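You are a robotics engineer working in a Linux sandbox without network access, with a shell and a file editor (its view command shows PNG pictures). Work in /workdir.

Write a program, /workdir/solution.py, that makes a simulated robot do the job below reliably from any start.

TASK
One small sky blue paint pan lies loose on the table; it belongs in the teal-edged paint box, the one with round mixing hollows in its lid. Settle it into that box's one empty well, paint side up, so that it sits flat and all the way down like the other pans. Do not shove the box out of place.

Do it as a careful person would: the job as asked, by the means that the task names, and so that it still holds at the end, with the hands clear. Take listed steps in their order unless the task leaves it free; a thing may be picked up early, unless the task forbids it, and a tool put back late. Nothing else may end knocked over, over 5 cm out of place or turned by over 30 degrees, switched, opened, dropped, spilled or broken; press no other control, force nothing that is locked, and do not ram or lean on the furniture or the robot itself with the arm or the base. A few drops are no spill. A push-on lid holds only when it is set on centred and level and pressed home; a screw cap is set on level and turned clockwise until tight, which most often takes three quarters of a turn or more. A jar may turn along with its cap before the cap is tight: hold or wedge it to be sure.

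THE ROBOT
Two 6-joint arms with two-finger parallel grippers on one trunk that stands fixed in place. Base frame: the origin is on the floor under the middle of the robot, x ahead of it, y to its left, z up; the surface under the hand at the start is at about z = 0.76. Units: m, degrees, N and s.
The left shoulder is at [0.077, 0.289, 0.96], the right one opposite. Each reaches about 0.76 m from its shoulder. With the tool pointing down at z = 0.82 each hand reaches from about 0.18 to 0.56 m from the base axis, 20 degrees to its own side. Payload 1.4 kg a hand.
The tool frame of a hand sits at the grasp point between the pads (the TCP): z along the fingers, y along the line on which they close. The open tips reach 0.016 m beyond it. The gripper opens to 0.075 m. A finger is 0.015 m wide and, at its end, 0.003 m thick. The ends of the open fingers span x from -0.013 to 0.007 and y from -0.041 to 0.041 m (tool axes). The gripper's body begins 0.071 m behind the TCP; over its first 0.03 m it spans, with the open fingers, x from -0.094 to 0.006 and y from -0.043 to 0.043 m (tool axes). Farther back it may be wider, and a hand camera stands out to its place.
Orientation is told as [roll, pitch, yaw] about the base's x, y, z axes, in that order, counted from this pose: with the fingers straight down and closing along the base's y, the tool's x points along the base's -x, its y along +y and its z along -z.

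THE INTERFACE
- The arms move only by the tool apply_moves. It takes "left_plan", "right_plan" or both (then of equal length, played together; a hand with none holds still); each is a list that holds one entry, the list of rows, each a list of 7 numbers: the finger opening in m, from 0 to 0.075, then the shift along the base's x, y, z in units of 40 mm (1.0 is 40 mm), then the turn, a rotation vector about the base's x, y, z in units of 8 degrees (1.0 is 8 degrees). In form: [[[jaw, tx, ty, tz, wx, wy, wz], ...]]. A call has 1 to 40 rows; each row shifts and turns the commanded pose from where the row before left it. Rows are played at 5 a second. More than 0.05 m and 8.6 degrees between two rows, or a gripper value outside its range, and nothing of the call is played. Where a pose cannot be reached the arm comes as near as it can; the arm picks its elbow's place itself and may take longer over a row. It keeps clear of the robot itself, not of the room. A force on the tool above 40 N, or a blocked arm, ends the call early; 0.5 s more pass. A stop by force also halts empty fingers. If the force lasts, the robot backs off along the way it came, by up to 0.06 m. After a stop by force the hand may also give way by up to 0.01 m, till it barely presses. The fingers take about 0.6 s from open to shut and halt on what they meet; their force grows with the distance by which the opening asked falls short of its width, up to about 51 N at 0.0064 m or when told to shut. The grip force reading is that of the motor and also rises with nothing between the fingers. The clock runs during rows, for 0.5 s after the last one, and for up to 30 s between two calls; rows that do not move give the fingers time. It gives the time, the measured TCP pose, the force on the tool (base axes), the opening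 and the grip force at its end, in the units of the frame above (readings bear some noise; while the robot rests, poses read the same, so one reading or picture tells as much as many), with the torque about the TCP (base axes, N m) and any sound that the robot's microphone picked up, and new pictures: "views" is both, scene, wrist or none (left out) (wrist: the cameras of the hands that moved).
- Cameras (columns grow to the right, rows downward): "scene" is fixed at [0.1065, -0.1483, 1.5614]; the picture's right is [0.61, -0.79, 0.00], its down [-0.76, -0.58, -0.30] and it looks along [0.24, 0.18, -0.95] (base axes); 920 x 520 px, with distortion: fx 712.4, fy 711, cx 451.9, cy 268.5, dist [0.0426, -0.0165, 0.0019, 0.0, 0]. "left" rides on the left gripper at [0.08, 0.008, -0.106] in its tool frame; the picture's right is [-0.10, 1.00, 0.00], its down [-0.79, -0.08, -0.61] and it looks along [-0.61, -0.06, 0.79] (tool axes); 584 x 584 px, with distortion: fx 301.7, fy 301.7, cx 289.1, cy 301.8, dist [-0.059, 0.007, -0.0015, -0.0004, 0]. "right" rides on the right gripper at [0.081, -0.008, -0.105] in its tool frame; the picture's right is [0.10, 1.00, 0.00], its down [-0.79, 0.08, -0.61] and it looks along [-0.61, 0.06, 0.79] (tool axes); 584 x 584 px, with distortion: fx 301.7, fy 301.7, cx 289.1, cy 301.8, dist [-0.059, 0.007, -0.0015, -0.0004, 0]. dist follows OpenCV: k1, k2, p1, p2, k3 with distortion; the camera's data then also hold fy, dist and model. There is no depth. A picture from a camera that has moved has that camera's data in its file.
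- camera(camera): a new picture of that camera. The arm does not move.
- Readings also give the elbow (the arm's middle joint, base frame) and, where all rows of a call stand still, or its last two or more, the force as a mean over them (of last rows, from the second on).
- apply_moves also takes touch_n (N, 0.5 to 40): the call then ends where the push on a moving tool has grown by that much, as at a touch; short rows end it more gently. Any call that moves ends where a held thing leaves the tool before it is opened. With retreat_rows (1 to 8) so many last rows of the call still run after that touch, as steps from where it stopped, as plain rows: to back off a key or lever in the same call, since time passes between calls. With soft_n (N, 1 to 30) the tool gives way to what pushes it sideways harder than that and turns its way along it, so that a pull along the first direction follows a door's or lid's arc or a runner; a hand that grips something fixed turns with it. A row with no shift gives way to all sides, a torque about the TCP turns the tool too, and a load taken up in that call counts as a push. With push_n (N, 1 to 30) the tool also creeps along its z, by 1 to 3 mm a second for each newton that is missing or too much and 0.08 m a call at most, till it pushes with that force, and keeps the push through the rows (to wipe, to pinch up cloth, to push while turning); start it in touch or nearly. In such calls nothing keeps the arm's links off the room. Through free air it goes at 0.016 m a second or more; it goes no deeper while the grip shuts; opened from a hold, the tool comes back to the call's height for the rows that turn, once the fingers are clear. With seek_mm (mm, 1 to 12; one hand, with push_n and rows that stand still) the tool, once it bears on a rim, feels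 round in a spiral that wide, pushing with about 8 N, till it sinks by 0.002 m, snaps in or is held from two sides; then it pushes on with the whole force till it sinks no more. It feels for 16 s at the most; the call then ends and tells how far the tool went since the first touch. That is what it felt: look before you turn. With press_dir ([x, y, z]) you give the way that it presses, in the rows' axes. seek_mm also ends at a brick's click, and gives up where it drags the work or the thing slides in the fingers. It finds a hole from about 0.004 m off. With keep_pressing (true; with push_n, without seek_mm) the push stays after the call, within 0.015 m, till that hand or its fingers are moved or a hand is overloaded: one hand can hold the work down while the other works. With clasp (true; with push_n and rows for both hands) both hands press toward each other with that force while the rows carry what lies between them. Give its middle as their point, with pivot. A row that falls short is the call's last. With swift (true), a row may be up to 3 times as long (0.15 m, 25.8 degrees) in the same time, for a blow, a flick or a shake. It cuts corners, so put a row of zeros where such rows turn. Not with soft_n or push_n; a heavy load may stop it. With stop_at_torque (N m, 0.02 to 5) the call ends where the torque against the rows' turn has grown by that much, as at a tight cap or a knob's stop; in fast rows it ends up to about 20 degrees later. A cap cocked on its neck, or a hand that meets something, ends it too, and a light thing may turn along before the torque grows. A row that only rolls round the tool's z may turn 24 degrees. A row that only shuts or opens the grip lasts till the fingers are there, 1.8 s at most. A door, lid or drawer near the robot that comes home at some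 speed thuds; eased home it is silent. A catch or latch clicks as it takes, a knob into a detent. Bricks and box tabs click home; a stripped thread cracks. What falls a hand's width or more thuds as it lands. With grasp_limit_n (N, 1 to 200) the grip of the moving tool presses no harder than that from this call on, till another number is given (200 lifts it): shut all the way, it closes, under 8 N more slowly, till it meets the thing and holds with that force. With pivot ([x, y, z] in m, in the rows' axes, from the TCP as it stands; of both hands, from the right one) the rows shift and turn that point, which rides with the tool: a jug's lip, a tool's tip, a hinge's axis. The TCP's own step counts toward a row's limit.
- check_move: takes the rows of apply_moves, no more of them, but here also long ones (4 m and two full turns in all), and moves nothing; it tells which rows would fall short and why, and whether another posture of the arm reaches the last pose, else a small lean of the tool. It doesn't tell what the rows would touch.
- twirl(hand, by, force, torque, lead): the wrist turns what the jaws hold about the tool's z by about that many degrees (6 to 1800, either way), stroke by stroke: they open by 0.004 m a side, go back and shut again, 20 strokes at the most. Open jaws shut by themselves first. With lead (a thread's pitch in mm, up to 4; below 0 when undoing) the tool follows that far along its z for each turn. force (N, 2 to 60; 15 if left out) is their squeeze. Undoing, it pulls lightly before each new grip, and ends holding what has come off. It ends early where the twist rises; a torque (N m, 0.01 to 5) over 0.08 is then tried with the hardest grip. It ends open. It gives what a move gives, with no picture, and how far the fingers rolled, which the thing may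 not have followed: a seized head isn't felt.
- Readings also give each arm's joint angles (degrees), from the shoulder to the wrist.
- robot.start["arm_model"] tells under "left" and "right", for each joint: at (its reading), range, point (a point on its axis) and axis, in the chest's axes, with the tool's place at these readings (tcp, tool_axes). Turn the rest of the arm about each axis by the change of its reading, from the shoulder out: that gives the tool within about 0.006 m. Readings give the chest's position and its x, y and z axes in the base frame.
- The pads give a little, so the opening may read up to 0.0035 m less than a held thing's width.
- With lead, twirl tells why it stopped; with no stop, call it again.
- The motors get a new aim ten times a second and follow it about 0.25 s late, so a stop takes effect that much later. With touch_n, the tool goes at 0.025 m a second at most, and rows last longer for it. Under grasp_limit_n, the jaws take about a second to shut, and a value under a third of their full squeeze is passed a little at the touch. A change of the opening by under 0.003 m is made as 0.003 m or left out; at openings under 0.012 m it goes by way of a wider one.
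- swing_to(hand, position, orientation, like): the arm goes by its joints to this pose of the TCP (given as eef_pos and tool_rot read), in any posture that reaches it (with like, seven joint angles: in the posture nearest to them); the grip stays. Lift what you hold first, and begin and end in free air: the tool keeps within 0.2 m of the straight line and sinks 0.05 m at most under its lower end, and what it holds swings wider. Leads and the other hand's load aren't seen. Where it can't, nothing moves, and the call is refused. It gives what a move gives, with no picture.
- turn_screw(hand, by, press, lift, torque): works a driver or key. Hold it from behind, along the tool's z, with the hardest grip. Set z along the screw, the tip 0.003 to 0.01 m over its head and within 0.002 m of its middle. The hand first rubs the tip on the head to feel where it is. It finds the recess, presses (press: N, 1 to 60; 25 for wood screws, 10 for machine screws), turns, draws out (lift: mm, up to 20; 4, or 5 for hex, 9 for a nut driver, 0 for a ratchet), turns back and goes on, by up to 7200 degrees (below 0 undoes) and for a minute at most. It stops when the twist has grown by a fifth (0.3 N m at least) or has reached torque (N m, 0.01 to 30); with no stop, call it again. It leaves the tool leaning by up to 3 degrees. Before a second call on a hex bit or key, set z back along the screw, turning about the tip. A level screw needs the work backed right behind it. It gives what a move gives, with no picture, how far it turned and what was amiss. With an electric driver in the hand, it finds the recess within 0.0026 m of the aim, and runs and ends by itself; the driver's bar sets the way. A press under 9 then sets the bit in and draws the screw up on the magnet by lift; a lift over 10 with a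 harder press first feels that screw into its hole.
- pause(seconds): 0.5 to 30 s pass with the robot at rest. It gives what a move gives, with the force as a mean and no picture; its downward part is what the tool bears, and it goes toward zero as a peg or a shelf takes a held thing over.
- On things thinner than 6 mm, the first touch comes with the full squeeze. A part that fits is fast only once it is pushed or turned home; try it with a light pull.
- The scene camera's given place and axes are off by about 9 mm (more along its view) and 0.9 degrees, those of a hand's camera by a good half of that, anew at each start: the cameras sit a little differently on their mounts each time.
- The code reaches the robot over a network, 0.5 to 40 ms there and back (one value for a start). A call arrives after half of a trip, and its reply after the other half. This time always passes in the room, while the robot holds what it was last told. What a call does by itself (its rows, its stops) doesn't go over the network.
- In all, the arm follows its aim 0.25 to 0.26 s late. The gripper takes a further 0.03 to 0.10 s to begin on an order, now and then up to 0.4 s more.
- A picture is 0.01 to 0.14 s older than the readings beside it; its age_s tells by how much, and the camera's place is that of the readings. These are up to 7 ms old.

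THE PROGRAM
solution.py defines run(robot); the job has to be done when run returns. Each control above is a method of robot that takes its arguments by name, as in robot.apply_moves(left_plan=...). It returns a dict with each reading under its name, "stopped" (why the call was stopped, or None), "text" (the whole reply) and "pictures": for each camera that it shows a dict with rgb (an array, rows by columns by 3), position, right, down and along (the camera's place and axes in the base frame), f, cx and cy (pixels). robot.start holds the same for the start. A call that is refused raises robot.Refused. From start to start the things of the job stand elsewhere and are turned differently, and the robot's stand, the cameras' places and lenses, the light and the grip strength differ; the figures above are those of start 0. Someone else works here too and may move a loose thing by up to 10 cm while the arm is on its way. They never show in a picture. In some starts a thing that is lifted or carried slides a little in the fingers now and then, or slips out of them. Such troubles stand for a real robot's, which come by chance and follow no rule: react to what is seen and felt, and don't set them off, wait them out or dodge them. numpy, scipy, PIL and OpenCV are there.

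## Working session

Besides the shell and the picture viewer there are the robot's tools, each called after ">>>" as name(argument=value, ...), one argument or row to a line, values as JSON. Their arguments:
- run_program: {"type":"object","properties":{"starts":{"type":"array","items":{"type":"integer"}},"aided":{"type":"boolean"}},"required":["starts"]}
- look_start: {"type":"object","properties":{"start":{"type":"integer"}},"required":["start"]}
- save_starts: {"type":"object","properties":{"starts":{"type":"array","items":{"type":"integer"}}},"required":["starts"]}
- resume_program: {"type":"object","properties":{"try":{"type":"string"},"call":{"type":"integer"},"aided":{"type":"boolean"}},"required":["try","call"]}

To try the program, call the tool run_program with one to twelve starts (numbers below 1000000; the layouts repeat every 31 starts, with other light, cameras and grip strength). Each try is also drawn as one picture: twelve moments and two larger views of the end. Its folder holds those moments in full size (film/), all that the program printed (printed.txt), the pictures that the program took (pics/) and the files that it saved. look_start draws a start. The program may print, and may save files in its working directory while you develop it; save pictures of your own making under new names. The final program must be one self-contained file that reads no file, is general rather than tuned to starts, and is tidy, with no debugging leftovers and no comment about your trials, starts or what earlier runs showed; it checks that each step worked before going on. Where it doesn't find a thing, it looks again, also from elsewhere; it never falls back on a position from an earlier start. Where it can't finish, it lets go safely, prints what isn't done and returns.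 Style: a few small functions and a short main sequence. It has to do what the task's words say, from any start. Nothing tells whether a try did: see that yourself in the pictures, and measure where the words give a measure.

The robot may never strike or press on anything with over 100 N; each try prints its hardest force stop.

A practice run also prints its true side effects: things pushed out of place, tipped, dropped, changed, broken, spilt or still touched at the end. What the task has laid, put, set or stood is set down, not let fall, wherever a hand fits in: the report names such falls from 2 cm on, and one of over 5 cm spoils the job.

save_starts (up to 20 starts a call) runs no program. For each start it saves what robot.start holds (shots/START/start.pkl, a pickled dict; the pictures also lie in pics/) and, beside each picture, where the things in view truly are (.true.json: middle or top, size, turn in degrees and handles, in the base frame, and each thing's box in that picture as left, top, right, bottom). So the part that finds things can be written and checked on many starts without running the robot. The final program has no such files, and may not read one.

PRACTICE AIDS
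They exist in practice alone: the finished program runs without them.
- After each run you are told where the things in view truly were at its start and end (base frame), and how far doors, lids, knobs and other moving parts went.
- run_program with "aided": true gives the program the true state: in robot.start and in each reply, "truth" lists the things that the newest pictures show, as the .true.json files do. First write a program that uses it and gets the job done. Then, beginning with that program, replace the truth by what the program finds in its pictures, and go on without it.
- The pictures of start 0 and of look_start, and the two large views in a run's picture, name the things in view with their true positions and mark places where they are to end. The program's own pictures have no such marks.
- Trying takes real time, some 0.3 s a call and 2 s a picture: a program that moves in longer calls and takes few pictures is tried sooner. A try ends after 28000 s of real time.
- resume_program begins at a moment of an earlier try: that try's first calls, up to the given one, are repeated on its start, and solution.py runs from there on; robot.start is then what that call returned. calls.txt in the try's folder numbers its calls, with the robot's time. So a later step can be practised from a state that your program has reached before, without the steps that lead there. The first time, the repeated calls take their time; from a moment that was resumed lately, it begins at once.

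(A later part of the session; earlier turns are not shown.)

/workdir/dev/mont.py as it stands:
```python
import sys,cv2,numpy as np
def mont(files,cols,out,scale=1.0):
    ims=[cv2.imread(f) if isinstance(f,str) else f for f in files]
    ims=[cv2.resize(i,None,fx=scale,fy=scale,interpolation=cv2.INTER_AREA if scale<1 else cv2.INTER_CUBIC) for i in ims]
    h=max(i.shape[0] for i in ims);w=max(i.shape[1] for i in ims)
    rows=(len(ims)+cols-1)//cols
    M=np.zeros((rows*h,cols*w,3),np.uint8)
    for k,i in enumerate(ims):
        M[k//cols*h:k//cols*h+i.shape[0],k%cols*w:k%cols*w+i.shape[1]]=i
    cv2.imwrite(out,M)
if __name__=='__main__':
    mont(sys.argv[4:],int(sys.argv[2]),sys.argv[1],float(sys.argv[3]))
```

View /tmp/a.png

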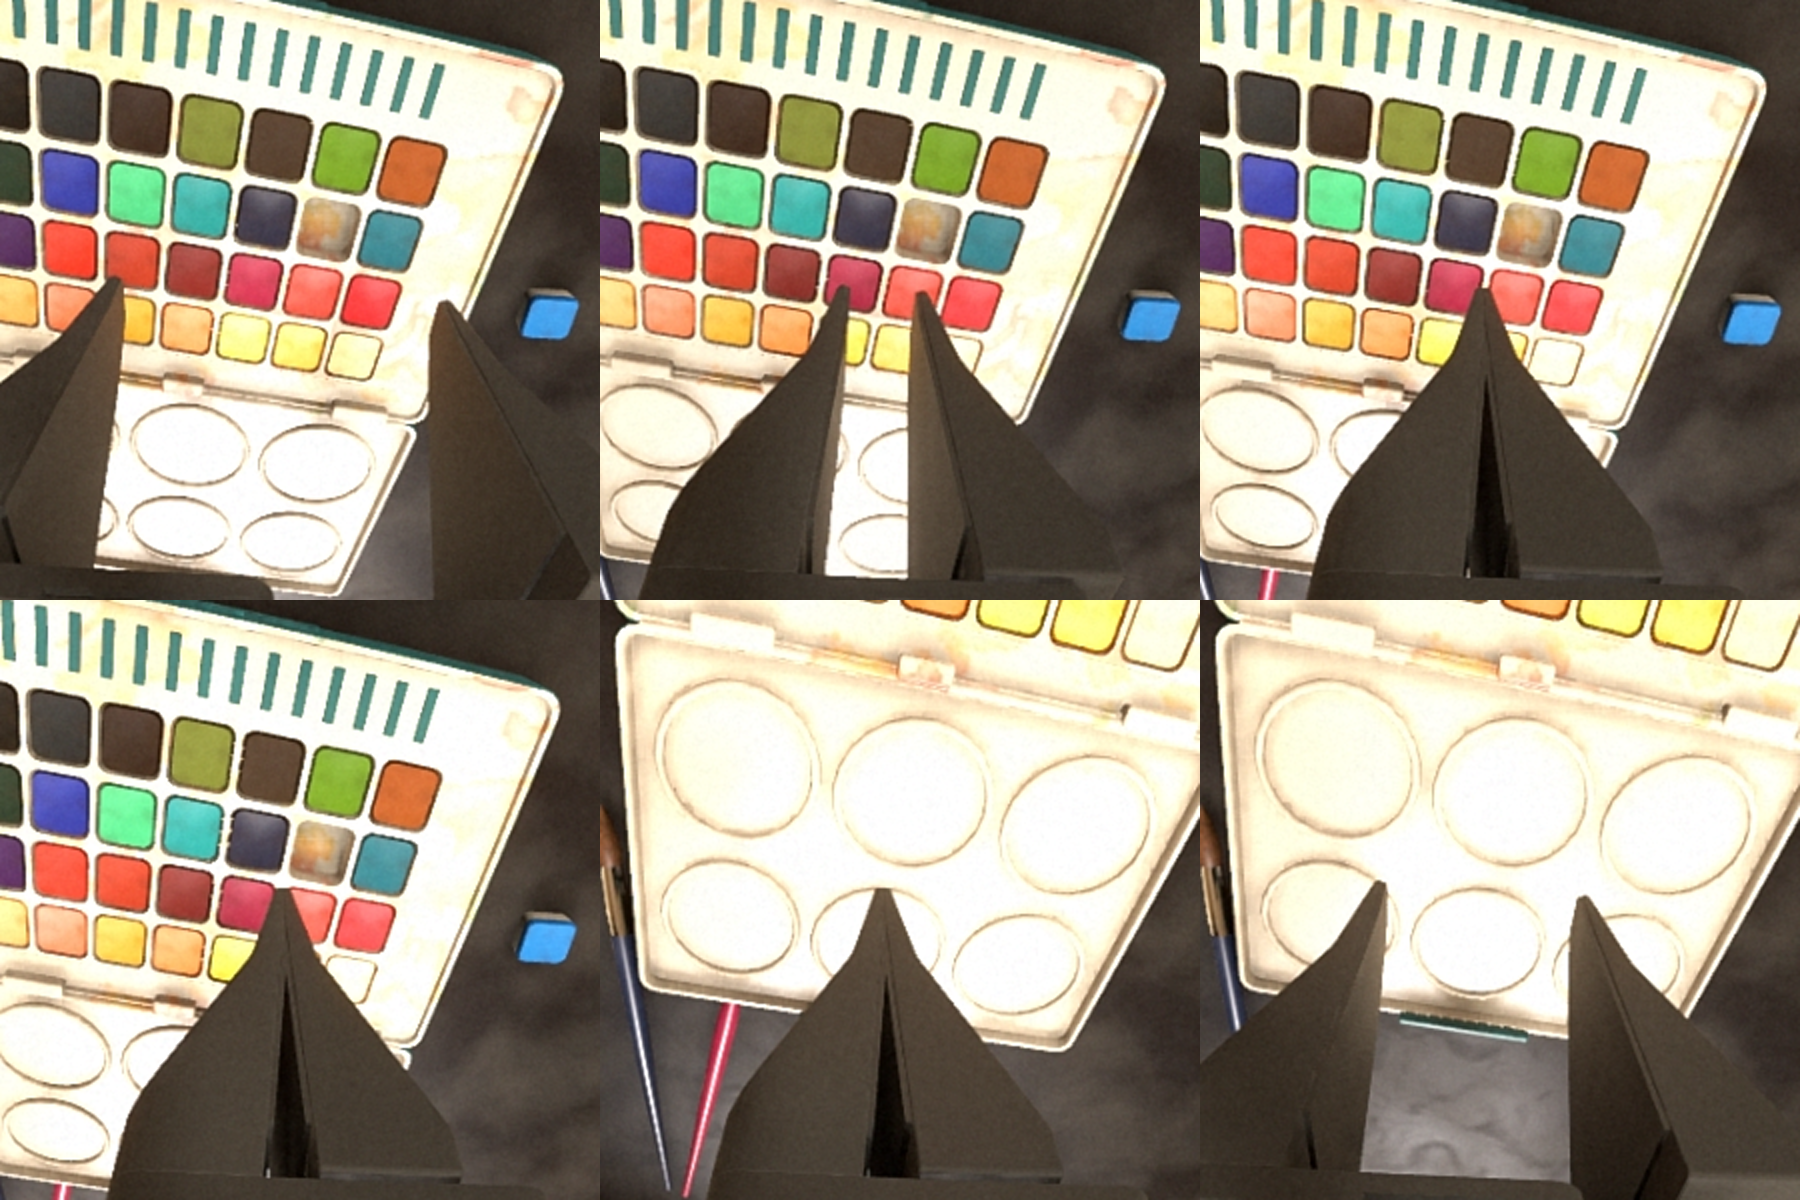

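```bash
cd /workdir; cat > dev/v0.py <<'E'
import cv2, numpy as np, pickle
from scipy.spatial.transform import Rotation as Rot
np.set_printoptions(precision=4,suppress=True,linewidth=200)
class View:
    def __init__(s,p):
        s.rgb=np.asarray(p['rgb']);s.K=np.array([[p['f'],0,p['cx']],[0,p['fy'],p['cy']],[0,0,1.]]);s.dist=np.array(p['dist'],float)
        s.R=Rot.from_matrix(np.c_[p['right'],p['down'],p['along']]).as_matrix();s.t=np.array(p['position'],float)
    def project(s,P):
        c=(np.asarray(P)-s.t)@s.R
        x,y=c[...,0]/c[...,2],c[...,1]/c[...,2]
        k1,k2,p1,p2,k3=s.dist;r=x*x+y*y;g=1+r*(k1+r*(k2+r*k3))
        u=x*g+2*p1*x*y+p2*(r+2*x*x);v=y*g+p1*(r+2*y*y)+2*p2*x*y
        return np.stack([u*s.K[0,0]+s.K[0,2],v*s.K[1,1]+s.K[1,2]],-1)
    def flat(s,xs,ys,z):
        X,Y=np.meshgrid(xs,ys,indexing='ij')
        uv=s.project(np.stack([X,Y,0*X+z],-1)).astype(np.float32)
        return cv2.remap(s.rgb,uv[...,0],uv[...,1],cv2.INTER_CUBIC)
    def pnp(s,P,uv):
        r=cv2.Rodrigues(s.R.T)[0];t=(-s.R.T@s.t).reshape(3,1)
        ok,r,t=cv2.solvePnP(np.array(P,float),np.array(uv,float),s.K,s.dist,r,t,True)
        s.R=cv2.Rodrigues(r)[0].T;s.t=-s.R@t.ravel()
if __name__=='__main__':
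    L=pickle.load(open('runs/003_start0/log.pkl','rb'))
    v=View(L[2]['pictures']['right'])
    cell=lambda i,j:[0.3458+0.0205*(i-1),-0.0989+0.0186*(j-5),0.779]
    pts={(0,1):(69,105),(0,6):(412,171),(1,1):(69,182),(1,6):(391,240),(2,1):(71,249),(2,6):(371,302),(3,6):(353,357),(3,3):(186,329),(0,3):(209,130)}
    R0,t0=v.R,v.t
    P=[cell(*k) for k in pts];uv=[(150+a/2-.25,110+b/2-.25) for a,b in pts.values()]
    v.pnp(P,uv);print(v.project(P)-uv,v.t-t0,Rot.from_matrix(v.R@R0.T).as_rotvec(degrees=True))
    im=v.flat(np.arange(0.28,0.42,0.0001),np.arange(-0.22,-0.04,0.0001),0.779)
    cv2.imwrite('/tmp/a.png',im[...,::-1])
E
python3 dev/v0.py
```

```text
[[ 0.0774 -0.1382]
 [-0.4249  0.0182]
 [ 0.111  -0.2823]
 [-0.4186  0.2808]
 [-0.7037  0.043 ]
 [ 0.2394  0.0482]
 [ 0.901  -0.1307]
 [ 0.1544 -0.3162]
 [ 0.1639  0.4292]] [ 0.0223 -0.0143  0.0115] [-2.2489  5.0372  5.6099]
```

View /tmp/a.png

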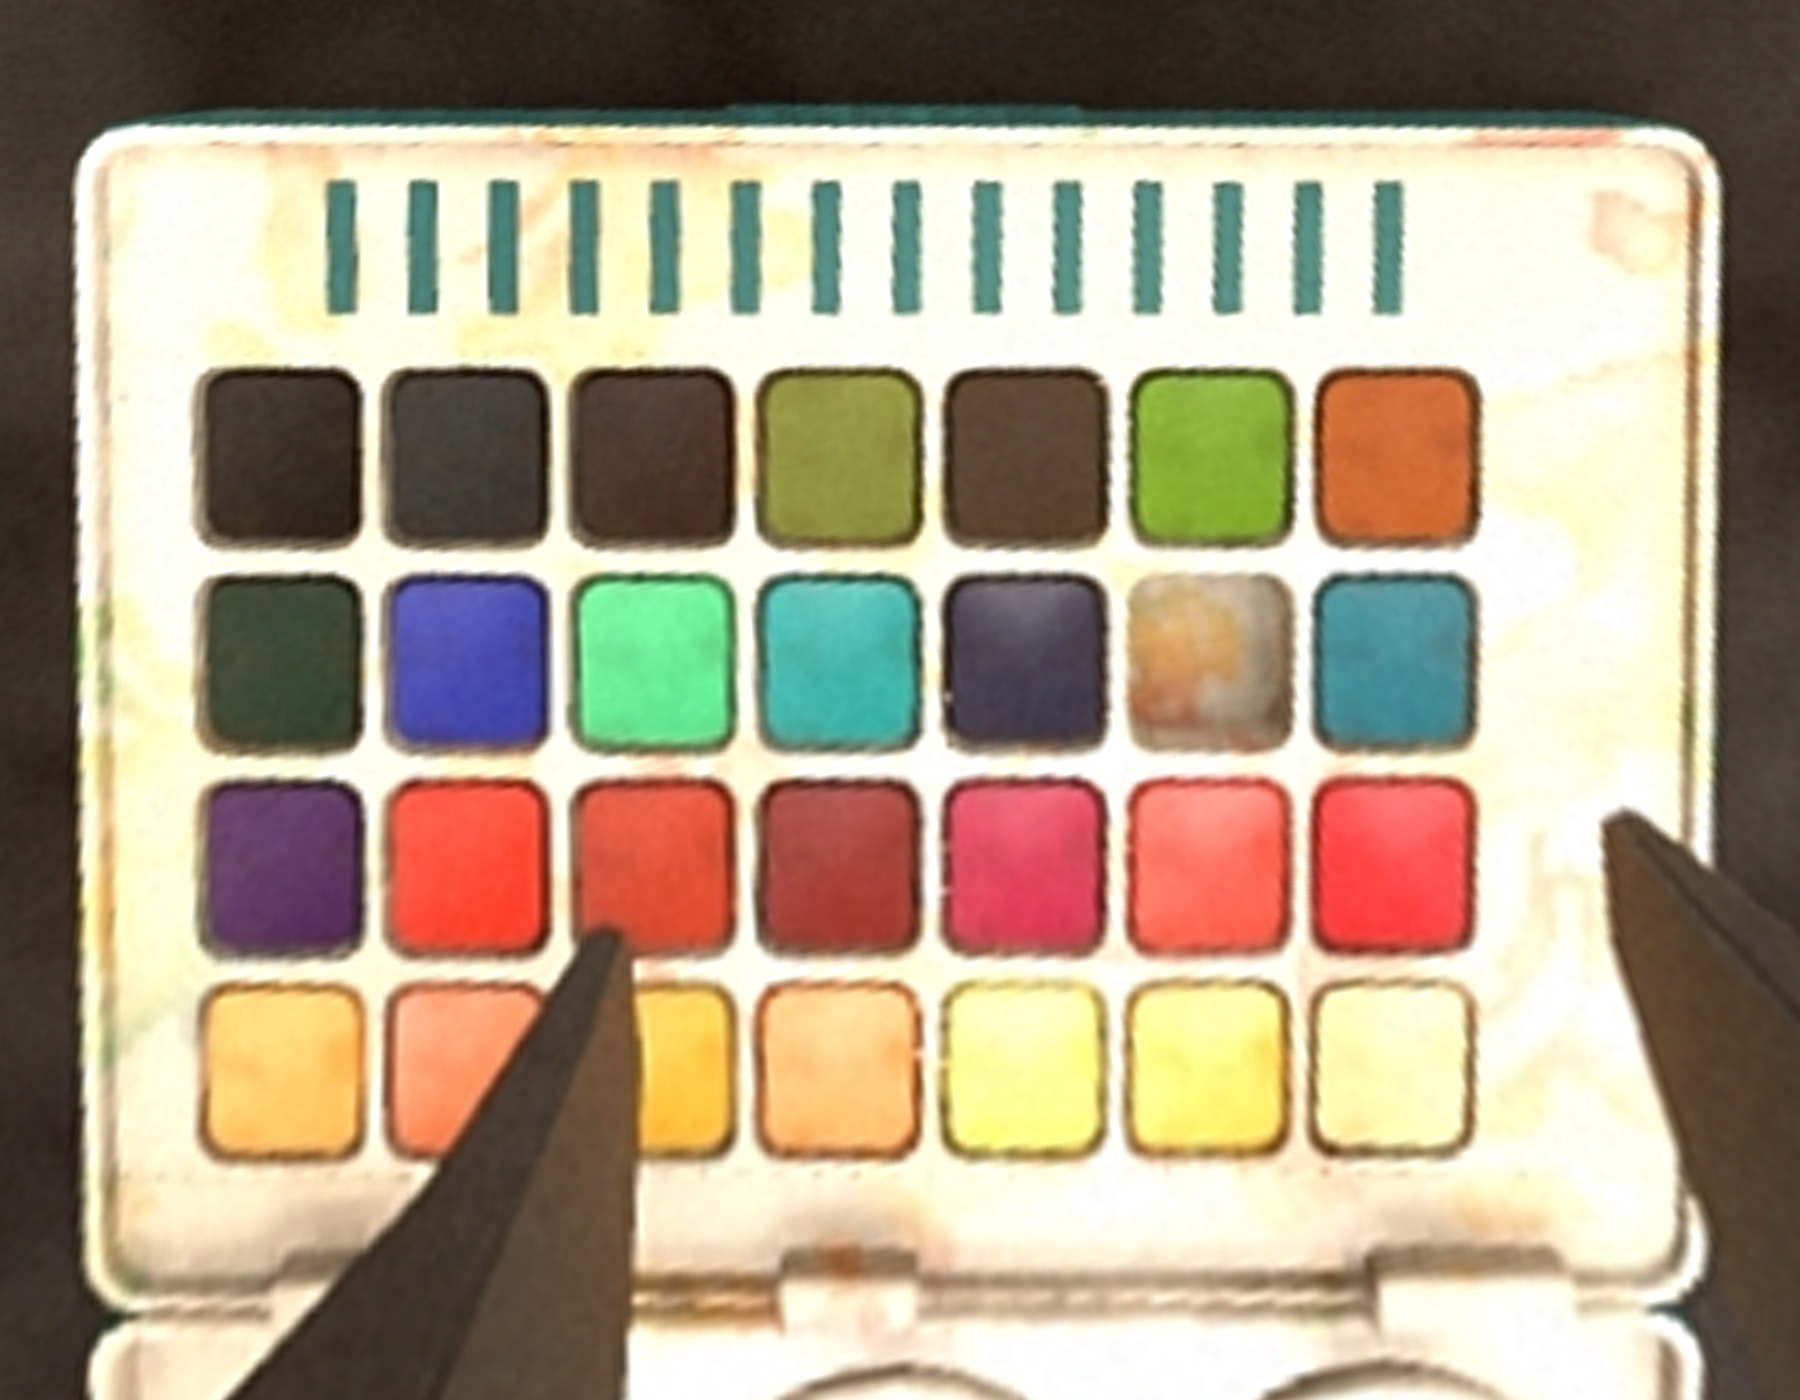

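```bash
cd /workdir; cat > dev/vis.py <<'E'
import cv2, numpy as np
from scipy.optimize import least_squares
from scipy.spatial.transform import Rotation as Rot

MM = 0.001
TABLE_Z = 0.76
TRAY_H = 19.5 * MM
WELL = np.array([18.3, 16.6]) * MM
WELLS = np.array([[(i - 1.5) * 20.5, (j - 3) * 18.6, 0] for i in range(4) for j in range(7)]) * MM
SLOT = np.array([13.3, 2.8]) * MM
SLOTS = np.array([[-51.3, -49.8 + 8.06 * j, 0] for j in range(14)]) * MM
TRAY = np.array([[-64, -75], [55, 87]]) * MM
LID = np.array([[56, -75], [175, 87]]) * MM


def pose(R=np.eye(3), t=(0, 0, 0)):
    T = np.eye(4)
    T[:3, :3], T[:3, 3] = R, t
    return T


def turn(axis, degrees):
    return Rot.from_euler(axis, degrees, degrees=True).as_matrix()


def apply(T, points):
    return np.asarray(points) @ T[:3, :3].T + T[:3, 3]

inv = np.linalg.inv


class View:
    def __init__(self, picture):
        self.rgb = np.asarray(picture['rgb']).astype(np.float32)
        self.K = np.array([[picture['f'], 0, picture['cx']], [0, picture.get('fy', picture['f']), picture['cy']], [0, 0, 1.]])
        self.dist = np.array(picture.get('dist', np.zeros(5)), float)
        axes = np.c_[picture['right'], picture['down'], picture['along']]
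        self.read = pose(Rot.from_matrix(axes).as_matrix(), picture['position'])

    def project(self, c):
        z = np.maximum(c[..., 2], 1e-3)
        x, y = np.clip(c[..., 0] / z, -1.5, 1.5), np.clip(c[..., 1] / z, -1.5, 1.5)
        k1, k2, p1, p2, k3 = self.dist
        r = x * x + y * y
        g = 1 + r * (k1 + r * (k2 + r * k3))
        u = x * g + 2 * p1 * x * y + p2 * (r + 2 * x * x)
        v = y * g + p1 * (r + 2 * y * y) + 2 * p2 * x * y
        return np.stack([u, v], -1) * self.K.diagonal()[:2] + self.K[:2, 2]

    def flat(self, plane, low, high, step):
        x, y = np.meshgrid(np.arange(low[0], high[0], step), np.arange(low[1], high[1], step), indexing='ij')
        uv = self.project(apply(plane, np.stack([x, y, 0 * x], -1))).astype(np.float32)
        return cv2.remap(self.rgb, uv, None, cv2.INTER_CUBIC)


def peak(values, i):
    a, b, c = values[i - 1:i + 2]
    return i + np.clip(0.5 * (a - c) / min(a - 2 * b + c, -1e-9), -1, 1)


def find_marks(view, box, reach):
    """Middles of wells and slots near where `box` (box in camera) puts them."""
    step, low = 0.25 * MM, TRAY[0] - 12 * MM
    white = view.flat(box, low, TRAY[1] + 12 * MM, step).min(2)
    white = cv2.GaussianBlur(white, (0, 0), 1.0 if reach < 3 * MM else 2.5)
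    gx, gy = np.gradient(white)
    model, seen = [], []
    for places, size, span in ((WELLS, WELL, reach), (SLOTS, SLOT, min(reach, 3.5 * MM))):
        a, b = np.round((size - 0.3 * MM) / 2 / step).astype(int)
        ex, ey = cv2.blur(gx, (int(1.2 * b) | 1, 1)), cv2.blur(gy, (1, int(1.2 * a) | 1))
        sides = np.stack([-np.roll(ex, a, 0), np.roll(ex, -a, 0), -np.roll(ey, b, 1), np.roll(ey, -b, 1)])
        score = np.maximum(sides, 0).prod(0) ** 0.25
        n = int(span / step)
        for place in places:
            i, j = np.round((place[:2] - low) / step).astype(int)
            patch = score[i - n:i + n + 1, j - n:j + n + 1]
            di, dj = np.unravel_index(patch.argmax(), patch.shape)
            i, j = i + di - n, j + dj - n
            if sides[:, i, j].min() < 1.5:
                continue
            lines = (sides[0, :, j], i), (sides[1, :, j], i), (sides[2, i], j), (sides[3, i], j)
            at = [peak(line, k - 3 + line[k - 3:k + 4].argmax()) for line, k in lines]
            model.append(place)
            seen.append([*(low + step * np.reshape(at, (2, 2)).mean(1)), 0])
    return np.array(model), np.array(seen)


def fit_box(view, box, reaches=(8, 4, 1.5, 1.5), dbg=None):
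    for reach in reaches:
        model, seen = find_marks(view, box, reach * MM)
        if len(model) < 12:
            return box, 0
        _, good = cv2.findHomography(model[:, :2] / MM, seen[:, :2] / MM, cv2.RANSAC, 1.2 if reach > 3 else 0.5)
        good = good.ravel() > 0
        if good.sum() < 10:
            return box, 0
        uv = view.project(apply(box, seen[good]))
        _, r, t = cv2.solvePnP(model[good], uv, view.K, view.dist, cv2.Rodrigues(box[:3, :3])[0], box[:3, 3:].copy(), True)
        box = pose(cv2.Rodrigues(r)[0], t.ravel())
    if dbg is not None: dbg.append((model[good], seen[good]))
    return box, int((np.linalg.norm(model - seen, axis=1) < 0.6 * MM).sum())


def box_template(step, yaw, scale):
    g = np.arange(-0.12, 0.12 + step / 2, step)
    p = np.stack(np.meshgrid(g, g, indexing='ij'), -1) @ turn('z', yaw)[:2, :2] / scale
    inside = lambda low, high: ((p > low) & (p < high)).all(-1)
    t = inside(TRAY[0], LID[1]).astype(np.float32)
    t[inside(WELLS[0, :2] - WELL / 2, WELLS[-1, :2] + WELL / 2)] = 0.35
    t[inside(SLOTS[0, :2] - SLOT / 2, SLOTS[-1, :2] + SLOT / 2)] = 0.75
    return t


def search_box(view):
    step, low, high = 4 * MM, np.array([0.0, -0.65]), np.array([0.85, 0.65])
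    level = inv(view.read) @ pose(t=(0, 0, TABLE_Z + TRAY_H))
    white = view.flat(level, low, high, step / 2).min(2)
    white = cv2.pyrDown(white)
    guesses = []
    for yaw in range(0, 360, 6):
        for scale in (0.9, 1.0, 1.12):
            t = box_template(step, yaw, scale)
            _, score, _, (j, i) = cv2.minMaxLoc(cv2.matchTemplate(white, t, cv2.TM_CCOEFF_NORMED))
            box = level @ pose(turn('z', yaw), [*(low + step * (np.array([i, j]) + len(t) // 2)), 0])
            box[:3, 3] /= scale
            guesses.append((score, box))
    guesses.sort(key=lambda g: -g[0])
    best = (None, 0)
    for k,(score, box) in enumerate(guesses[:8]):
        r = fit_box(view, box)
        if r[1] > best[1]: best = (*r, score,k)
        if r[1]>=36: break
    return best
E
cat > dev/t1.py <<'E'
import sys,pickle,json,time
sys.path.insert(0,'dev')
from vis import *
np.set_printoptions(precision=1,suppress=True,linewidth=200)
def truth(s):
    T={}
    for c in ['scene','left','right']:
        for t in json.load(open(f'shots/{s}/pics/000_{c}.true.json'))['things']: T[t['name']]=t
    return T
if __name__=='__main__':
  out={}
  for s in range(40):
    st=pickle.load(open(f'shots/{s}/start.pkl','rb'));T=truth(s)
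    w=T['sky blue well of the used paint box']['top']
    B=pose(t=(w[0]+0.01005,w[1]-0.0371,TABLE_Z+TRAY_H))
    o=f'{s:2d}'
    for c in ['scene','right','left']:
        v=View(st['pictures'][c]);t0=time.time()
        r=search_box(v)
        if r[1]==0: o+=f' | {c} none';continue
        cam=B@inv(r[0]);out[s,c]=r
        o+=f" | {c} n{r[1]} k{r[3]} {r[2]:.2f} {((v.read@r[0])[:3,3]-B[:3,3])*1000} {Rot.from_matrix(cam[:3,:3]@v.read[:3,:3].T).as_rotvec(degrees=True)}"
    print(o,flush=True)
  print(time.time()-t0)
  pickle.dump(out,open('/tmp/boxes.pkl','wb'))
E
python3 dev/t1.py
```

```text
 0 | scene none | right n39 k0 0.93 [ 9.   7.6 -0.5] [-0.3  5.8  6.1] | left none
 1 | scene none | right n41 k1 0.85 [ -9.3 -10.8  -9.8] [-0.5 -0.7  1.5] | left none
 2 | scene none | right none | left none
 3 | scene none | right none | left none
 4 | scene none | right none | left none
 5 | scene none | right n42 k5 0.91 [-11.   10.2   4.1] [-5.1  1.  -1.6] | left none
 6 | scene n41 k1 0.94 [-4.6  9.1 14.5] [-2.3  0.9 -0.8] | right n39 k0 0.91 [  1.9   6.6 -10.2] [ 1.6  2.  -6.6] | left none
 7 | scene none | right none | left n20 k0 0.83 [-4.8 14.2 -0.7] [-2.  -3.1  0.1]
 8 | scene none | right none | left n40 k0 0.87 [  6.9 -16.8  12.7] [ 1.5  1.5 -1.6]
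 9 | scene n42 k0 0.87 [ 6.4 -5.1 33.1] [-1.4  3.2 -1. ] | right none | left none
10 | scene none | right n41 k0 0.92 [-9.7 -3.1  2.9] [ 1.  -2.4 -2.2] | left none
11 | scene none | right none | left none
12 | scene none | right none | left none
13 | scene none | right none | left none
14 | scene none | right none | left n34 k7 0.87 [-6.9 20.7  1.1] [-2.9 -2.1 -1.7]
15 | scene none | right n41 k0 0.92 [ -8.4 -12.    6.1] [ 4.4  1.4 -1.3] | left none
16 | scene none | right none | left n21 k0 0.84 [-26.    9.3 -10.7] [-2.6 -3.   1.7]
17 | scene none | right none | left none
18 | scene n40 k0 0.86 [ 2.6  8.9 13.4] [-4.   3.4 -1.4] | right n42 k0 0.93 [ 6.8 12.4 -6.8] [-0.2  2.2 -1.4] | left none
19 | scene n38 k0 0.84 [ 2.3 -0.2  1.6] [-1.8  0.7 -0.9] | right none | left none
20 | scene none | right none | left none
21 | scene none | right none | left none
22 | scene none | right none | left none
23 | scene n40 k0 0.90 [ 5.7 14.1 12.7] [-4.1  2.4 -0.7] | right none | left none
24 | scene none | right n41 k0 0.93 [-6.6 17.9 -0.2] [-3.4  2.7 -0.9] | left none
25 | scene n37 k2 0.79 [17.5 32.9  8.6] [-5.7  0.7  0. ] | right none | left none
26 | scene none | right none | left none
27 | scene none | right none | left n35 k5 0.91 [-14.   23.6  -4. ] [-4.1 -4.6 -2.1]
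28 | scene none | right n41 k7 0.91 [5.9 7.1 3.3] [ 0.8  4.5 -1.8] | left none
29 | scene n35 k3 0.77 [-9.1  6.3  1.6] [-1.8  2.6 -0.4] | right n41 k0 0.92 [ 3.9 -1.1 -7. ] [ 0.6  3.2 -1.2] | left none
30 | scene none | right n41 k6 0.93 [-6.9  0.7  5.2] [-1.8  0.7 -1.2] | left none
31 | scene none | right none | left none
32 | scene none | right none | left none
33 | scene none | right none | left none
34 | scene none | right none | left n40 k4 0.92 [-7.5  4.6 -1.6] [-1.5 -1.3 -0.3]
35 | scene none | right n38 k4 0.92 [15.9 12.2 -8.8] [ 0.1  5.6 -0.7] | left none
36 | scene none | right n39 k1 0.90 [ 7.5 29.8 -4. ] [-4.6  1.3 -2.3] | left none
37 | scene none | right n37 k6 0.91 [-9.6  1.2 -3.9] [ 1.9  1.6 -6.1] | left none
38 | scene none | right none | left n36 k5 0.88 [-24.1  10.2   1.6] [-2.4 -2.6  0.8]
39 | scene none | right n41 k1 0.93 [0.9 0.9 4.6] [0.6 1.6 0.1] | left none
0.6303913593292236
```

```bash
cd /workdir; python3 - <<'E'
s=open('dev/vis.py').read()
s=s[:s.index('def box_template')]+'''
def well_like_spots(view, level):
    """Middles of pan-sized patches that are framed in white, on the plane `level`."""
    step, low = 1 * MM, np.array([0.05, -0.6])
    white = cv2.GaussianBlur(view.flat(level, low, (0.8, 0.6), step).min(2), (0, 0), 0.6)
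    frame = cv2.morphologyEx(white, cv2.MORPH_CLOSE, np.ones((29, 29)))
    ridge = white - cv2.morphologyEx(white, cv2.MORPH_OPEN, np.ones((7, 7)))
    inside = (frame > 100) & (white < 0.85 * frame) & (ridge < 0.2 * frame)
    room = cv2.GaussianBlur(cv2.distanceTransform(inside.astype(np.uint8), cv2.DIST_L2, 5), (0, 0), 2)
    return low + step * np.argwhere((room == cv2.dilate(room, np.ones((15, 15)))) & (room > 4) & (room < 10))


def grow_lattice(spots, seed):
    """The spots that form a regular grid with the seed, and their places in it."""
    near = spots[np.argsort(np.linalg.norm(spots - seed, axis=1))[1:5]] - seed
    across = near[np.argmax(near @ [-near[0, 1], near[0, 0]] / (near ** 2).sum(1))]
    index = (spots - seed) @ np.linalg.pinv([near[0], across])
    for radius in (1.6, 2.6, 4, 7):
        whole = np.round(index)
        good = (np.abs(index - whole).max(1) < 0.22) & (np.linalg.norm(whole, axis=1) < radius)
        H = cv2.findHomography(spots[good], whole[good])[0] if good.sum() > 5 else None
        if H is None:
            return spots[:0], whole[:0]
        index = cv2.perspectiveTransform(spots[None], H)[0]
    return spots[good], whole[good]


def search_box(view):
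    level = inv(view.read) @ pose(t=(0, 0, TABLE_Z + TRAY_H))
    spots = well_like_spots(view, level)
    best = (None, 0)
    for _ in range(2):
        if len(spots) < 12: break
        found, index = max((grow_lattice(spots, seed) for seed in spots), key=lambda g: len(g[0]))
        if len(found) < 12: break
        uv = view.project(apply(level, np.c_[found, np.zeros(len(found))]))
        for quarter in range(4):
            index = index @ [[0, 1], [-1, 0]]
            own = (index - index.min(0)).astype(int)
            for shift in np.ndindex(*np.maximum((4, 7) - own.max(0), 0)):
                _, r, t = cv2.solvePnP(WELLS[(own + shift) @ [7, 1]], uv, view.K, view.dist, flags=cv2.SOLVEPNP_IPPE)
                best = max(best, fit_box(view, pose(cv2.Rodrigues(r)[0], t.ravel()), (4, 1.5, 1.5)), key=lambda f: f[1])
        spots = spots[np.linalg.norm(spots - found.mean(0), axis=1) > 0.08]
    return best+(0,0)
'''
open('dev/vis.py','w').write(s)
E
sed -i 's/ k{r\[3\]} {r\[2\]:.2f}//' dev/t1.py; python3 dev/t1.py
```

```text
 0 | scene n31 [-3.1 -5.4  1.5] [0.7 3.1 0.3] | right none | left none
 1 | scene none | right none | left none
 2 | scene none | right none | left n36 [-17.7   4.4   7.7] [-1.  -2.4  2.3]
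 3 | scene none | right none | left none
 4 | scene none | right none | left none
 5 | scene n32 [11.2 14.9 23.5] [-2.4  0.8 -0.1] | right none | left none
 6 | scene none | right none | left none
 7 | scene none | right none | left n20 [-4.8 14.2 -0.7] [-2.  -3.1  0.1]
 8 | scene none | right n41 [-1.2  2.5  0.9] [0.7 1.6 0. ] | left none
 9 | scene none | right none | left none
10 | scene none | right n41 [-9.7 -3.1  2.9] [ 1.  -2.4 -2.2] | left n38 [14.2 -8.1  6.3] [ 0.3  1.4 -2.7]
11 | scene none | right none | left none
12 | scene none | right none | left n35 [-0.5 22.4 -4.6] [-4.8 -1.3 -1.2]
13 | scene none | right n39 [  1.2 -14.6 -13.3] [ 0.3  1.  -0.6] | left n18 [-11.3   8.6   8.4] [-1.6 -1.8 -0.4]
14 | scene none | right none | left none
15 | scene n42 [ 0.7 -0.1  0.9] [ 0.2  2.7 -0.5] | right none | left none
16 | scene none | right none | left n21 [-25.3   7.4 -12.6] [  -3.4    3.2 -178. ]
17 | scene none | right n42 [-8.4 18.7  5.7] [-2.9  3.1  0.6] | left none
18 | scene n40 [ 2.6  9.  13.5] [-4.1  3.6 -1.4] | right none | left none
19 | scene none | right n42 [-4.5 -3.9  2.7] [-0.5  2.   2.6] | left none
20 | scene none | right none | left none
21 | scene none | right n42 [-13.7  -2.8  14.4] [ 2.1 -1.3 -1.6] | left none
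22 | scene none | right none | left n20 [ 16.2 -14.9  14.1] [ 1.3  2.  -2.4]
23 | scene none | right none | left none
24 | scene none | right n41 [-6.6 17.9 -0.2] [-3.4  2.7 -0.9] | left none
25 | scene n37 [17.5 32.9  8.6] [-5.7  0.7  0. ] | right none | left none
26 | scene none | right none | left none
27 | scene n15 [-17.9  31.1  62.8] [15.7 27.4 -1.3] | right none | left n35 [-14.   23.6  -4. ] [-4.1 -4.6 -2.1]Traceback (most recent call last):
  File "/workdir/dev/t1.py", line 19, in <module>
    r=search_box(v)
  File "/workdir/dev/vis.py", line 145, in search_box
    best = max(best, fit_box(view, pose(cv2.Rodrigues(r)[0], t.ravel()), (4, 1.5, 1.5)), key=lambda f: f[1])
                                        ~~~~~~~~~~~~~^^^
cv2.error: OpenCV(4.12.0) /io/opencv/modules/calib3d/src/calibration_base.cpp:131: error: (-2:Unspecified error) in function 'void cv::Rodrigues(cv::InputArray, cv::OutputArray, cv::OutputArray)'
> Input matrix must be 1x3 or 3x1 for a rotation vector, or 3x3 for a rotation matrix:
>     '((srcSz == Size(3, 1) || srcSz == Size(1, 3)) && srccn == 1) || (srcSz == Size(1, 1) && srccn == 3) || (srcSz == Size(3, 3) && srccn == 1)'
> where
>     'srcSz' is [0 x 0]
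```

```bash
cd /workdir; cat > /tmp/t.py <<'E'
import sys,pickle
sys.path.insert(0,'dev')
from vis import *
from mont import mont
ims=[]
for s in [0,1,2,3,4,5]:
    v=View(pickle.load(open(f'shots/{s}/start.pkl','rb'))['pictures']['right'])
    level = inv(v.read) @ pose(t=(0, 0, TABLE_Z + TRAY_H))
    sp=well_like_spots(v,level)
    low=np.array([0.22,-0.28])
    im=np.clip(v.flat(level,low,(0.44,0.02),0.0005),0,255).astype(np.uint8)[...,::-1].copy()
    found, index = max((grow_lattice(sp, seed) for seed in sp), key=lambda g: len(g[0]))
    for p in sp: cv2.circle(im,tuple(((p-low)/0.0005).astype(int)[::-1].tolist()),4,(255,0,255),-1)
    for p in found: cv2.circle(im,tuple(((p-low)/0.0005).astype(int)[::-1].tolist()),8,(0,0,0),2)
    print(len(sp),len(found),np.ptp(index,axis=0) if len(index) else 0)
    ims.append(im)
mont(ims,3,'/tmp/a.png',0.8)
E
python3 /tmp/t.py
```

```text
34 34 [1. 1.]
70 66 [1. 1.]
29 29 [1. 1.]
144 144 [1. 1.]
36 36 [1. 1.]
39 27 [6. 7.]
```

View /tmp/a.png

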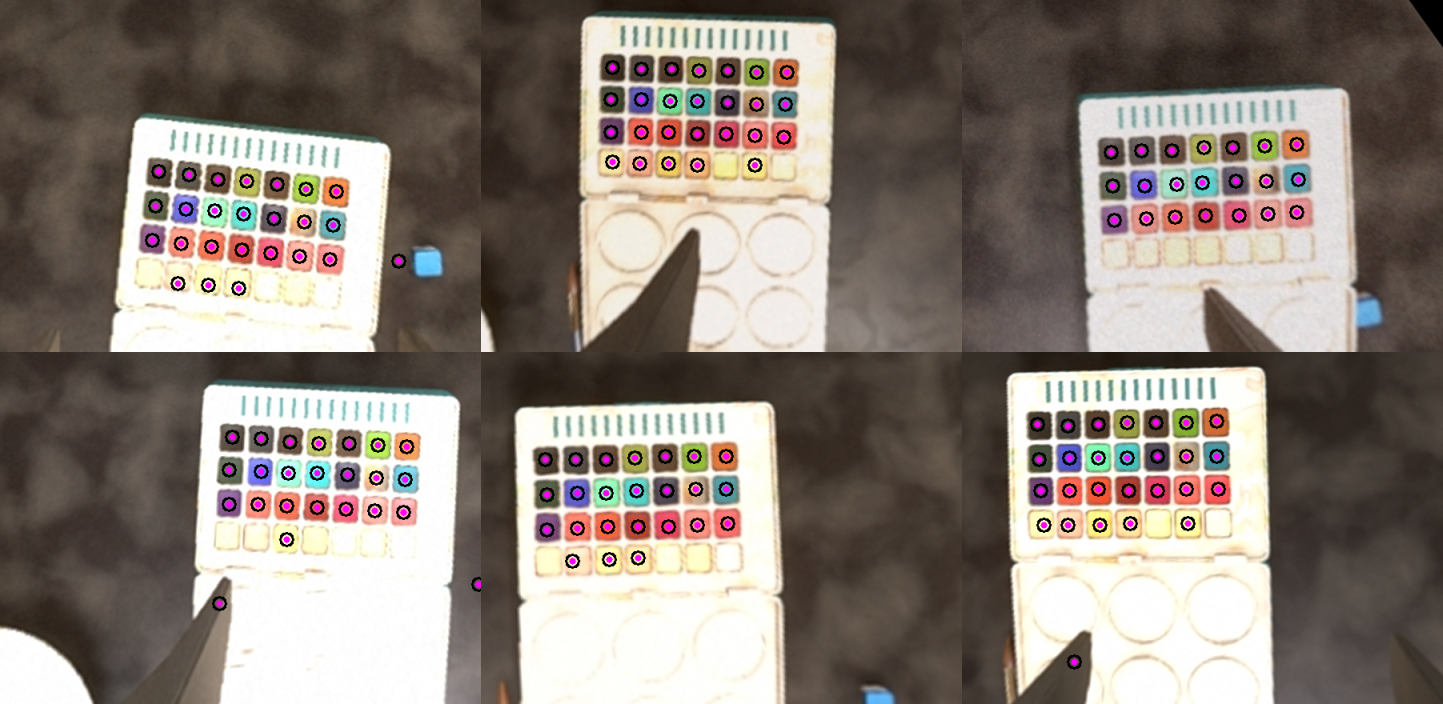

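```bash
cd /workdir; python3 - <<'E'
s=open('dev/vis.py').read()
s=s[:s.index('def grow_lattice')]+'''
def grow_lattice(spots, seed):
    """The spots that form a regular grid with the seed, and their places in it."""
    far = np.linalg.norm(spots - seed, axis=1)
    near = spots[(far > 13 * MM) & (far < 24 * MM)] - seed
    if len(near) < 3:
        return spots[:0], spots[:0]
    across = near[np.argmax(np.abs(near @ [-near[0, 1], near[0, 0]]))]
    across = across * np.sign(across @ [-near[0, 1], near[0, 0]])
    index = (spots - seed) @ np.linalg.pinv([near[0], across])
    for radius in (0.035, 0.055, 0.08, 0.14):
        whole = np.round(index).astype(int)
        good = (np.abs(index - whole).max(1) < 0.22) & (far < radius)
        if good.sum() < 6 or len(np.unique(whole[good], axis=0)) < 0.9 * good.sum():
            return spots[:0], spots[:0]
        lifted = np.c_[spots, np.ones(len(spots))]
        index = lifted @ np.linalg.lstsq(lifted[good], whole[good], rcond=None)[0]
    return spots[good], whole[good]


def box_guesses(view, uv, index):
    """Poses of the box for each way in which the grid places fit its wells."""
    for _ in range(4):
        index = index @ [[0, 1], [-1, 0]]
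        for shift in np.ndindex(8, 14):
            own = index - index.min(0) + shift - (4, 7)
            fits = ((own >= 0) & (own < (4, 7))).all(1)
            if fits.sum() >= max(10, 0.85 * len(own)):
                ok, r, t = cv2.solvePnP(WELLS[own[fits] @ [7, 1]], uv[fits], view.K, view.dist, flags=cv2.SOLVEPNP_SQPNP)
                if ok:
                    yield pose(cv2.Rodrigues(r)[0], t.ravel())


def search_box(view):
    level = inv(view.read) @ pose(t=(0, 0, TABLE_Z + TRAY_H))
    spots = well_like_spots(view, level)
    best = (None, 0)
    while len(spots) >= 10:
        found, index = max((grow_lattice(spots, seed) for seed in spots), key=lambda g: len(g[0]))
        if len(found) < 10: break
        uv = view.project(apply(level, np.c_[found, np.zeros(len(found))]))
        for guess in box_guesses(view, uv, index):
            best = max(best, fit_box(view, guess, (4, 1.5, 1.5)), key=lambda f: f[1])
        spots = spots[np.linalg.norm(spots - found.mean(0), axis=1) > 0.08]
    return best+(0,0)
'''
open('dev/vis.py','w').write(s)
E
python3 dev/t1.py
```

```text
 0 | scene n31 [-3.1 -5.4  1.5] [0.7 3.1 0.3] | right n39 [ 9.   7.6 -0.5] [-0.3  5.8  6.1] | left n37 [ -8.  -11.4   2.7] [0.6 3.  4.1]
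 1 | scene n37 [-12.3   3.7 -10.6] [-0.8 -1.5  0. ] | right n41 [ -9.3 -10.8  -9.8] [-0.5 -0.7  1.5] | left none
 2 | scene n40 [ 4.3  2.7 -3.9] [-0.1  4.9 -0.1] | right n38 [-15.3   4.3   9.8] [ 0.4  0.5 -2.2] | left n36 [-17.7   4.4   7.7] [-1.  -2.3  2.3]
 3 | scene n30 [10.7 17.2  4.7] [-2.2 -0.5 -0. ] | right n40 [ 2.5  4.1 -4.6] [-0.3  2.6  2.6] | left none
 4 | scene n42 [ 5.  -8.1  0.1] [-1.4  1.4  0.3] | right n40 [10.6  2.8  4. ] [ 1.9  4.3 -1. ] | left none
 5 | scene n30 [11.3 14.7 23.2] [-2.3  0.9 -0.1] | right n42 [-11.   10.2   4.1] [-5.1  1.  -1.6] | left none
 6 | scene n41 [-4.6  9.1 14.5] [-2.3  0.9 -0.8] | right n39 [  1.9   6.6 -10.2] [ 1.6  2.  -6.6] | left n40 [ 3.1 -5.2 12.5] [ 1.2 -1.  -3. ]
 7 | scene n32 [ 1.6 -5.4 -3.5] [-4.3  5.5 -0.8] | right n41 [-1.  -8.  -3.1] [3.7 0.  1.4] | left n20 [-4.8 14.2 -0.7] [-2.  -3.1  0.1]
 8 | scene n42 [ 5.2 -5.6 20.2] [2.8 5.2 1.1] | right n41 [-1.2  2.5  0.9] [0.7 1.6 0. ] | left n40 [  6.9 -16.8  12.7] [ 1.5  1.5 -1.6]
 9 | scene n42 [ 6.4 -5.1 33.1] [-1.4  3.2 -1. ] | right n41 [2.7 1.7 7.8] [ 1.   3.5 -6.4] | left n19 [-2.7 59.9  0.3] [-1.3 -0.8 -0. ]
10 | scene n22 [8.6 9.7 9.4] [ 3.9 -1.  -0.9] | right n41 [-9.7 -3.1  2.9] [ 1.  -2.4 -2.2] | left n38 [14.2 -8.1  6.3] [ 0.3  1.4 -2.7]
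11 | scene n35 [-1.1 -3.4 13.7] [-1.7  1.6 -0.1] | right n41 [ 7.9 13.3 -2.3] [-2.3  4.3 -1.4] | left n32 [-15.7  -5.4  14.1] [ 0.3 -2.5  1.1]
12 | scene n38 [ 5.4  0.8 21.7] [ 4.5  2.  -0.2] | right n39 [21.3  3.1 -0.4] [0.  5.5 2.4] | left n35 [-0.5 22.4 -4.5] [-4.8 -1.2 -1.2]
13 | scene n24 [-11.7   2.3   9.6] [-2.5  1.6  0.1] | right n39 [  1.3 -14.6 -13.3] [ 0.3  1.1 -0.6] | left n21 [-11.3   8.6   8.4] [-1.6 -1.8 -0.4]
14 | scene none | right n40 [ 7.6  5.1 -9.9] [-0.2  1.2  2.9] | left n35 [-6.9 20.8  1.1] [-3.  -2.1 -1.7]
15 | scene n42 [ 0.7 -0.1  0.9] [ 0.2  2.7 -0.5] | right n41 [ -8.4 -12.    6.1] [ 4.4  1.4 -1.3] | left n40 [-10.4 -12.5  19. ] [1.1 3.3 3.5]
16 | scene n17 [17.1 23.5 19.3] [  0.1  -5.6 179.8] | right n38 [ -3.5   5.7 -13.8] [-1.7 -1.4  0.4] | left n21 [-25.9   9.1 -10.8] [-2.5 -2.9  1.8]
17 | scene n42 [-15.1   4.5  10. ] [-2.   1.  -0.3] | right n42 [-8.4 18.7  5.7] [-2.9  3.1  0.6] | left n29 [-9.6  6.   8.4] [-2.4 -1.6 -1.5]
18 | scene n40 [ 2.6  9.  13.5] [-4.1  3.6 -1.4] | right n42 [ 6.8 12.4 -6.8] [-0.2  2.2 -1.4] | left none
19 | scene n38 [ 2.3 -0.2  1.6] [-1.8  0.7 -0.9] | right n42 [-4.5 -3.9  2.7] [-0.5  2.   2.6] | left none
20 | scene n42 [-3.   4.1 -5.3] [0.9 3.1 0.6] | right n40 [5.1 3.8 5.2] [2.1 1.6 0.2] | left n39 [ 10.  -11.7   2.8] [ 0.9  1.2 -1.9]
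21 | scene n41 [ 8.5 14.8 25.7] [-4.   2.4 -0.6] | right n42 [-13.7  -2.8  14.4] [ 2.1 -1.3 -1.6] | left none
22 | scene n42 [-12.1  -4.  -17.3] [1.9 2.4 0.5] | right n41 [ 2.6 -7.  -1.7] [3.4 0.5 0.8] | left n20 [ 15.9 -14.   14.9] [ 0.9  1.8 -2.5]
23 | scene n40 [ 5.9 13.9 11.7] [-3.7  3.  -0.6] | right n41 [1.2 4.7 5.1] [ 1.1 -0.1  2.8] | left none
24 | scene n30 [-18.8   0.5  11.6] [-2.9  0.  -0.5] | right n41 [-6.6 17.9 -0.2] [-3.4  2.7 -0.9] | left none
25 | scene n37 [17.5 32.9  8.6] [-5.7  0.7  0. ] | right n41 [ 0.3 13.7 -5.9] [-0.9  2.7 -1.4] | left none
26 | scene n39 [-2.6 11.   9. ] [-0.4  2.8  0.3] | right n42 [-12.8 -27.5  -2.9] [ 2.3 -3.5  2.8] | left none
27 | scene n22 [-8.1 13.   5.9] [3.9 3.3 0.8] | right n42 [ 7.  15.6 -8.1] [-4.9  4.   0.2] | left n35 [-14.   23.6  -4. ] [-4.1 -4.6 -2.1]
28 | scene n33 [-5.3 -3.3 -4.1] [1.3 2.3 0.7] | right n41 [5.9 7.1 3.3] [ 0.8  4.5 -1.8] | left n19 [-23.1  14.7  14.1] [-2.5 -3.9 -0. ]
29 | scene n35 [-9.1  6.3  1.6] [-1.8  2.6 -0.4] | right n41 [ 3.9 -1.1 -7. ] [ 0.6  3.2 -1.2] | left none
30 | scene n34 [ 4.1 -1.4  9.1] [-1.2  1.4  0.3] | right n41 [-6.9  0.7  5.2] [-1.8  0.7 -1.2] | left n15 [ 8.7 42.8  7.6] [ 1.2  0.1 -1.3]
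31 | scene n31 [-2.7 -2.1 11.9] [8.7 2.9 0.3] | right n37 [15.2  3.9  6.3] [0.9 5.  6.8] | left n34 [-10.2 -11.4   4.9] [0.1 2.7 3.3]
32 | scene n24 [-6.   7.4 12.6] [-3.6  2.4  0. ] | right n42 [-7.  -6.2 -3.3] [-0.7 -0.8  2.4] | left none
33 | scene n41 [-5.6 -8.1 -4.1] [-3.2  5.9  0.2] | right n41 [-3.1  5.7 -4.1] [ 0.2  1.2 -1.9] | left n34 [-24.8   8.9   4. ] [-1.1 -2.6  2.7]
34 | scene n33 [-4.3  2.5  6.7] [-5.9  3.6 -0. ] | right n41 [  6.2   7.6 -10.3] [1.2 2.1 3.4] | left n40 [-7.5  4.6 -1.6] [-1.5 -1.3 -0.3]
35 | scene n38 [-14.3  11.  -13.3] [-2.2 -2.1  0.6] | right n38 [15.9 12.2 -8.8] [ 0.1  5.6 -0.7] | left none
36 | scene none | right n39 [ 7.5 29.8 -4. ] [-4.6  1.3 -2.3] | left none
37 | scene n42 [ -0.6  -0.1 -24.5] [-0.2  2.6 -0.3] | right n37 [-9.6  1.2 -3.9] [ 1.9  1.6 -6.1] | left n33 [  0.4 -15.   16.9] [ 2.6 -0.9 -2.4]
38 | scene n34 [2.9 8.9 7. ] [-2.5  2.8 -0.3] | right n42 [-7.6 -8.2 -1.7] [0.1 1.3 1.6] | left n36 [-24.1  10.2   1.7] [-2.6 -2.6  0.7]
39 | scene n42 [-2.4  8.4 -2. ] [-2.2  2.6 -0.8] | right n41 [0.9 0.9 4.6] [0.6 1.6 0.1] | left none
0.0982966423034668
```

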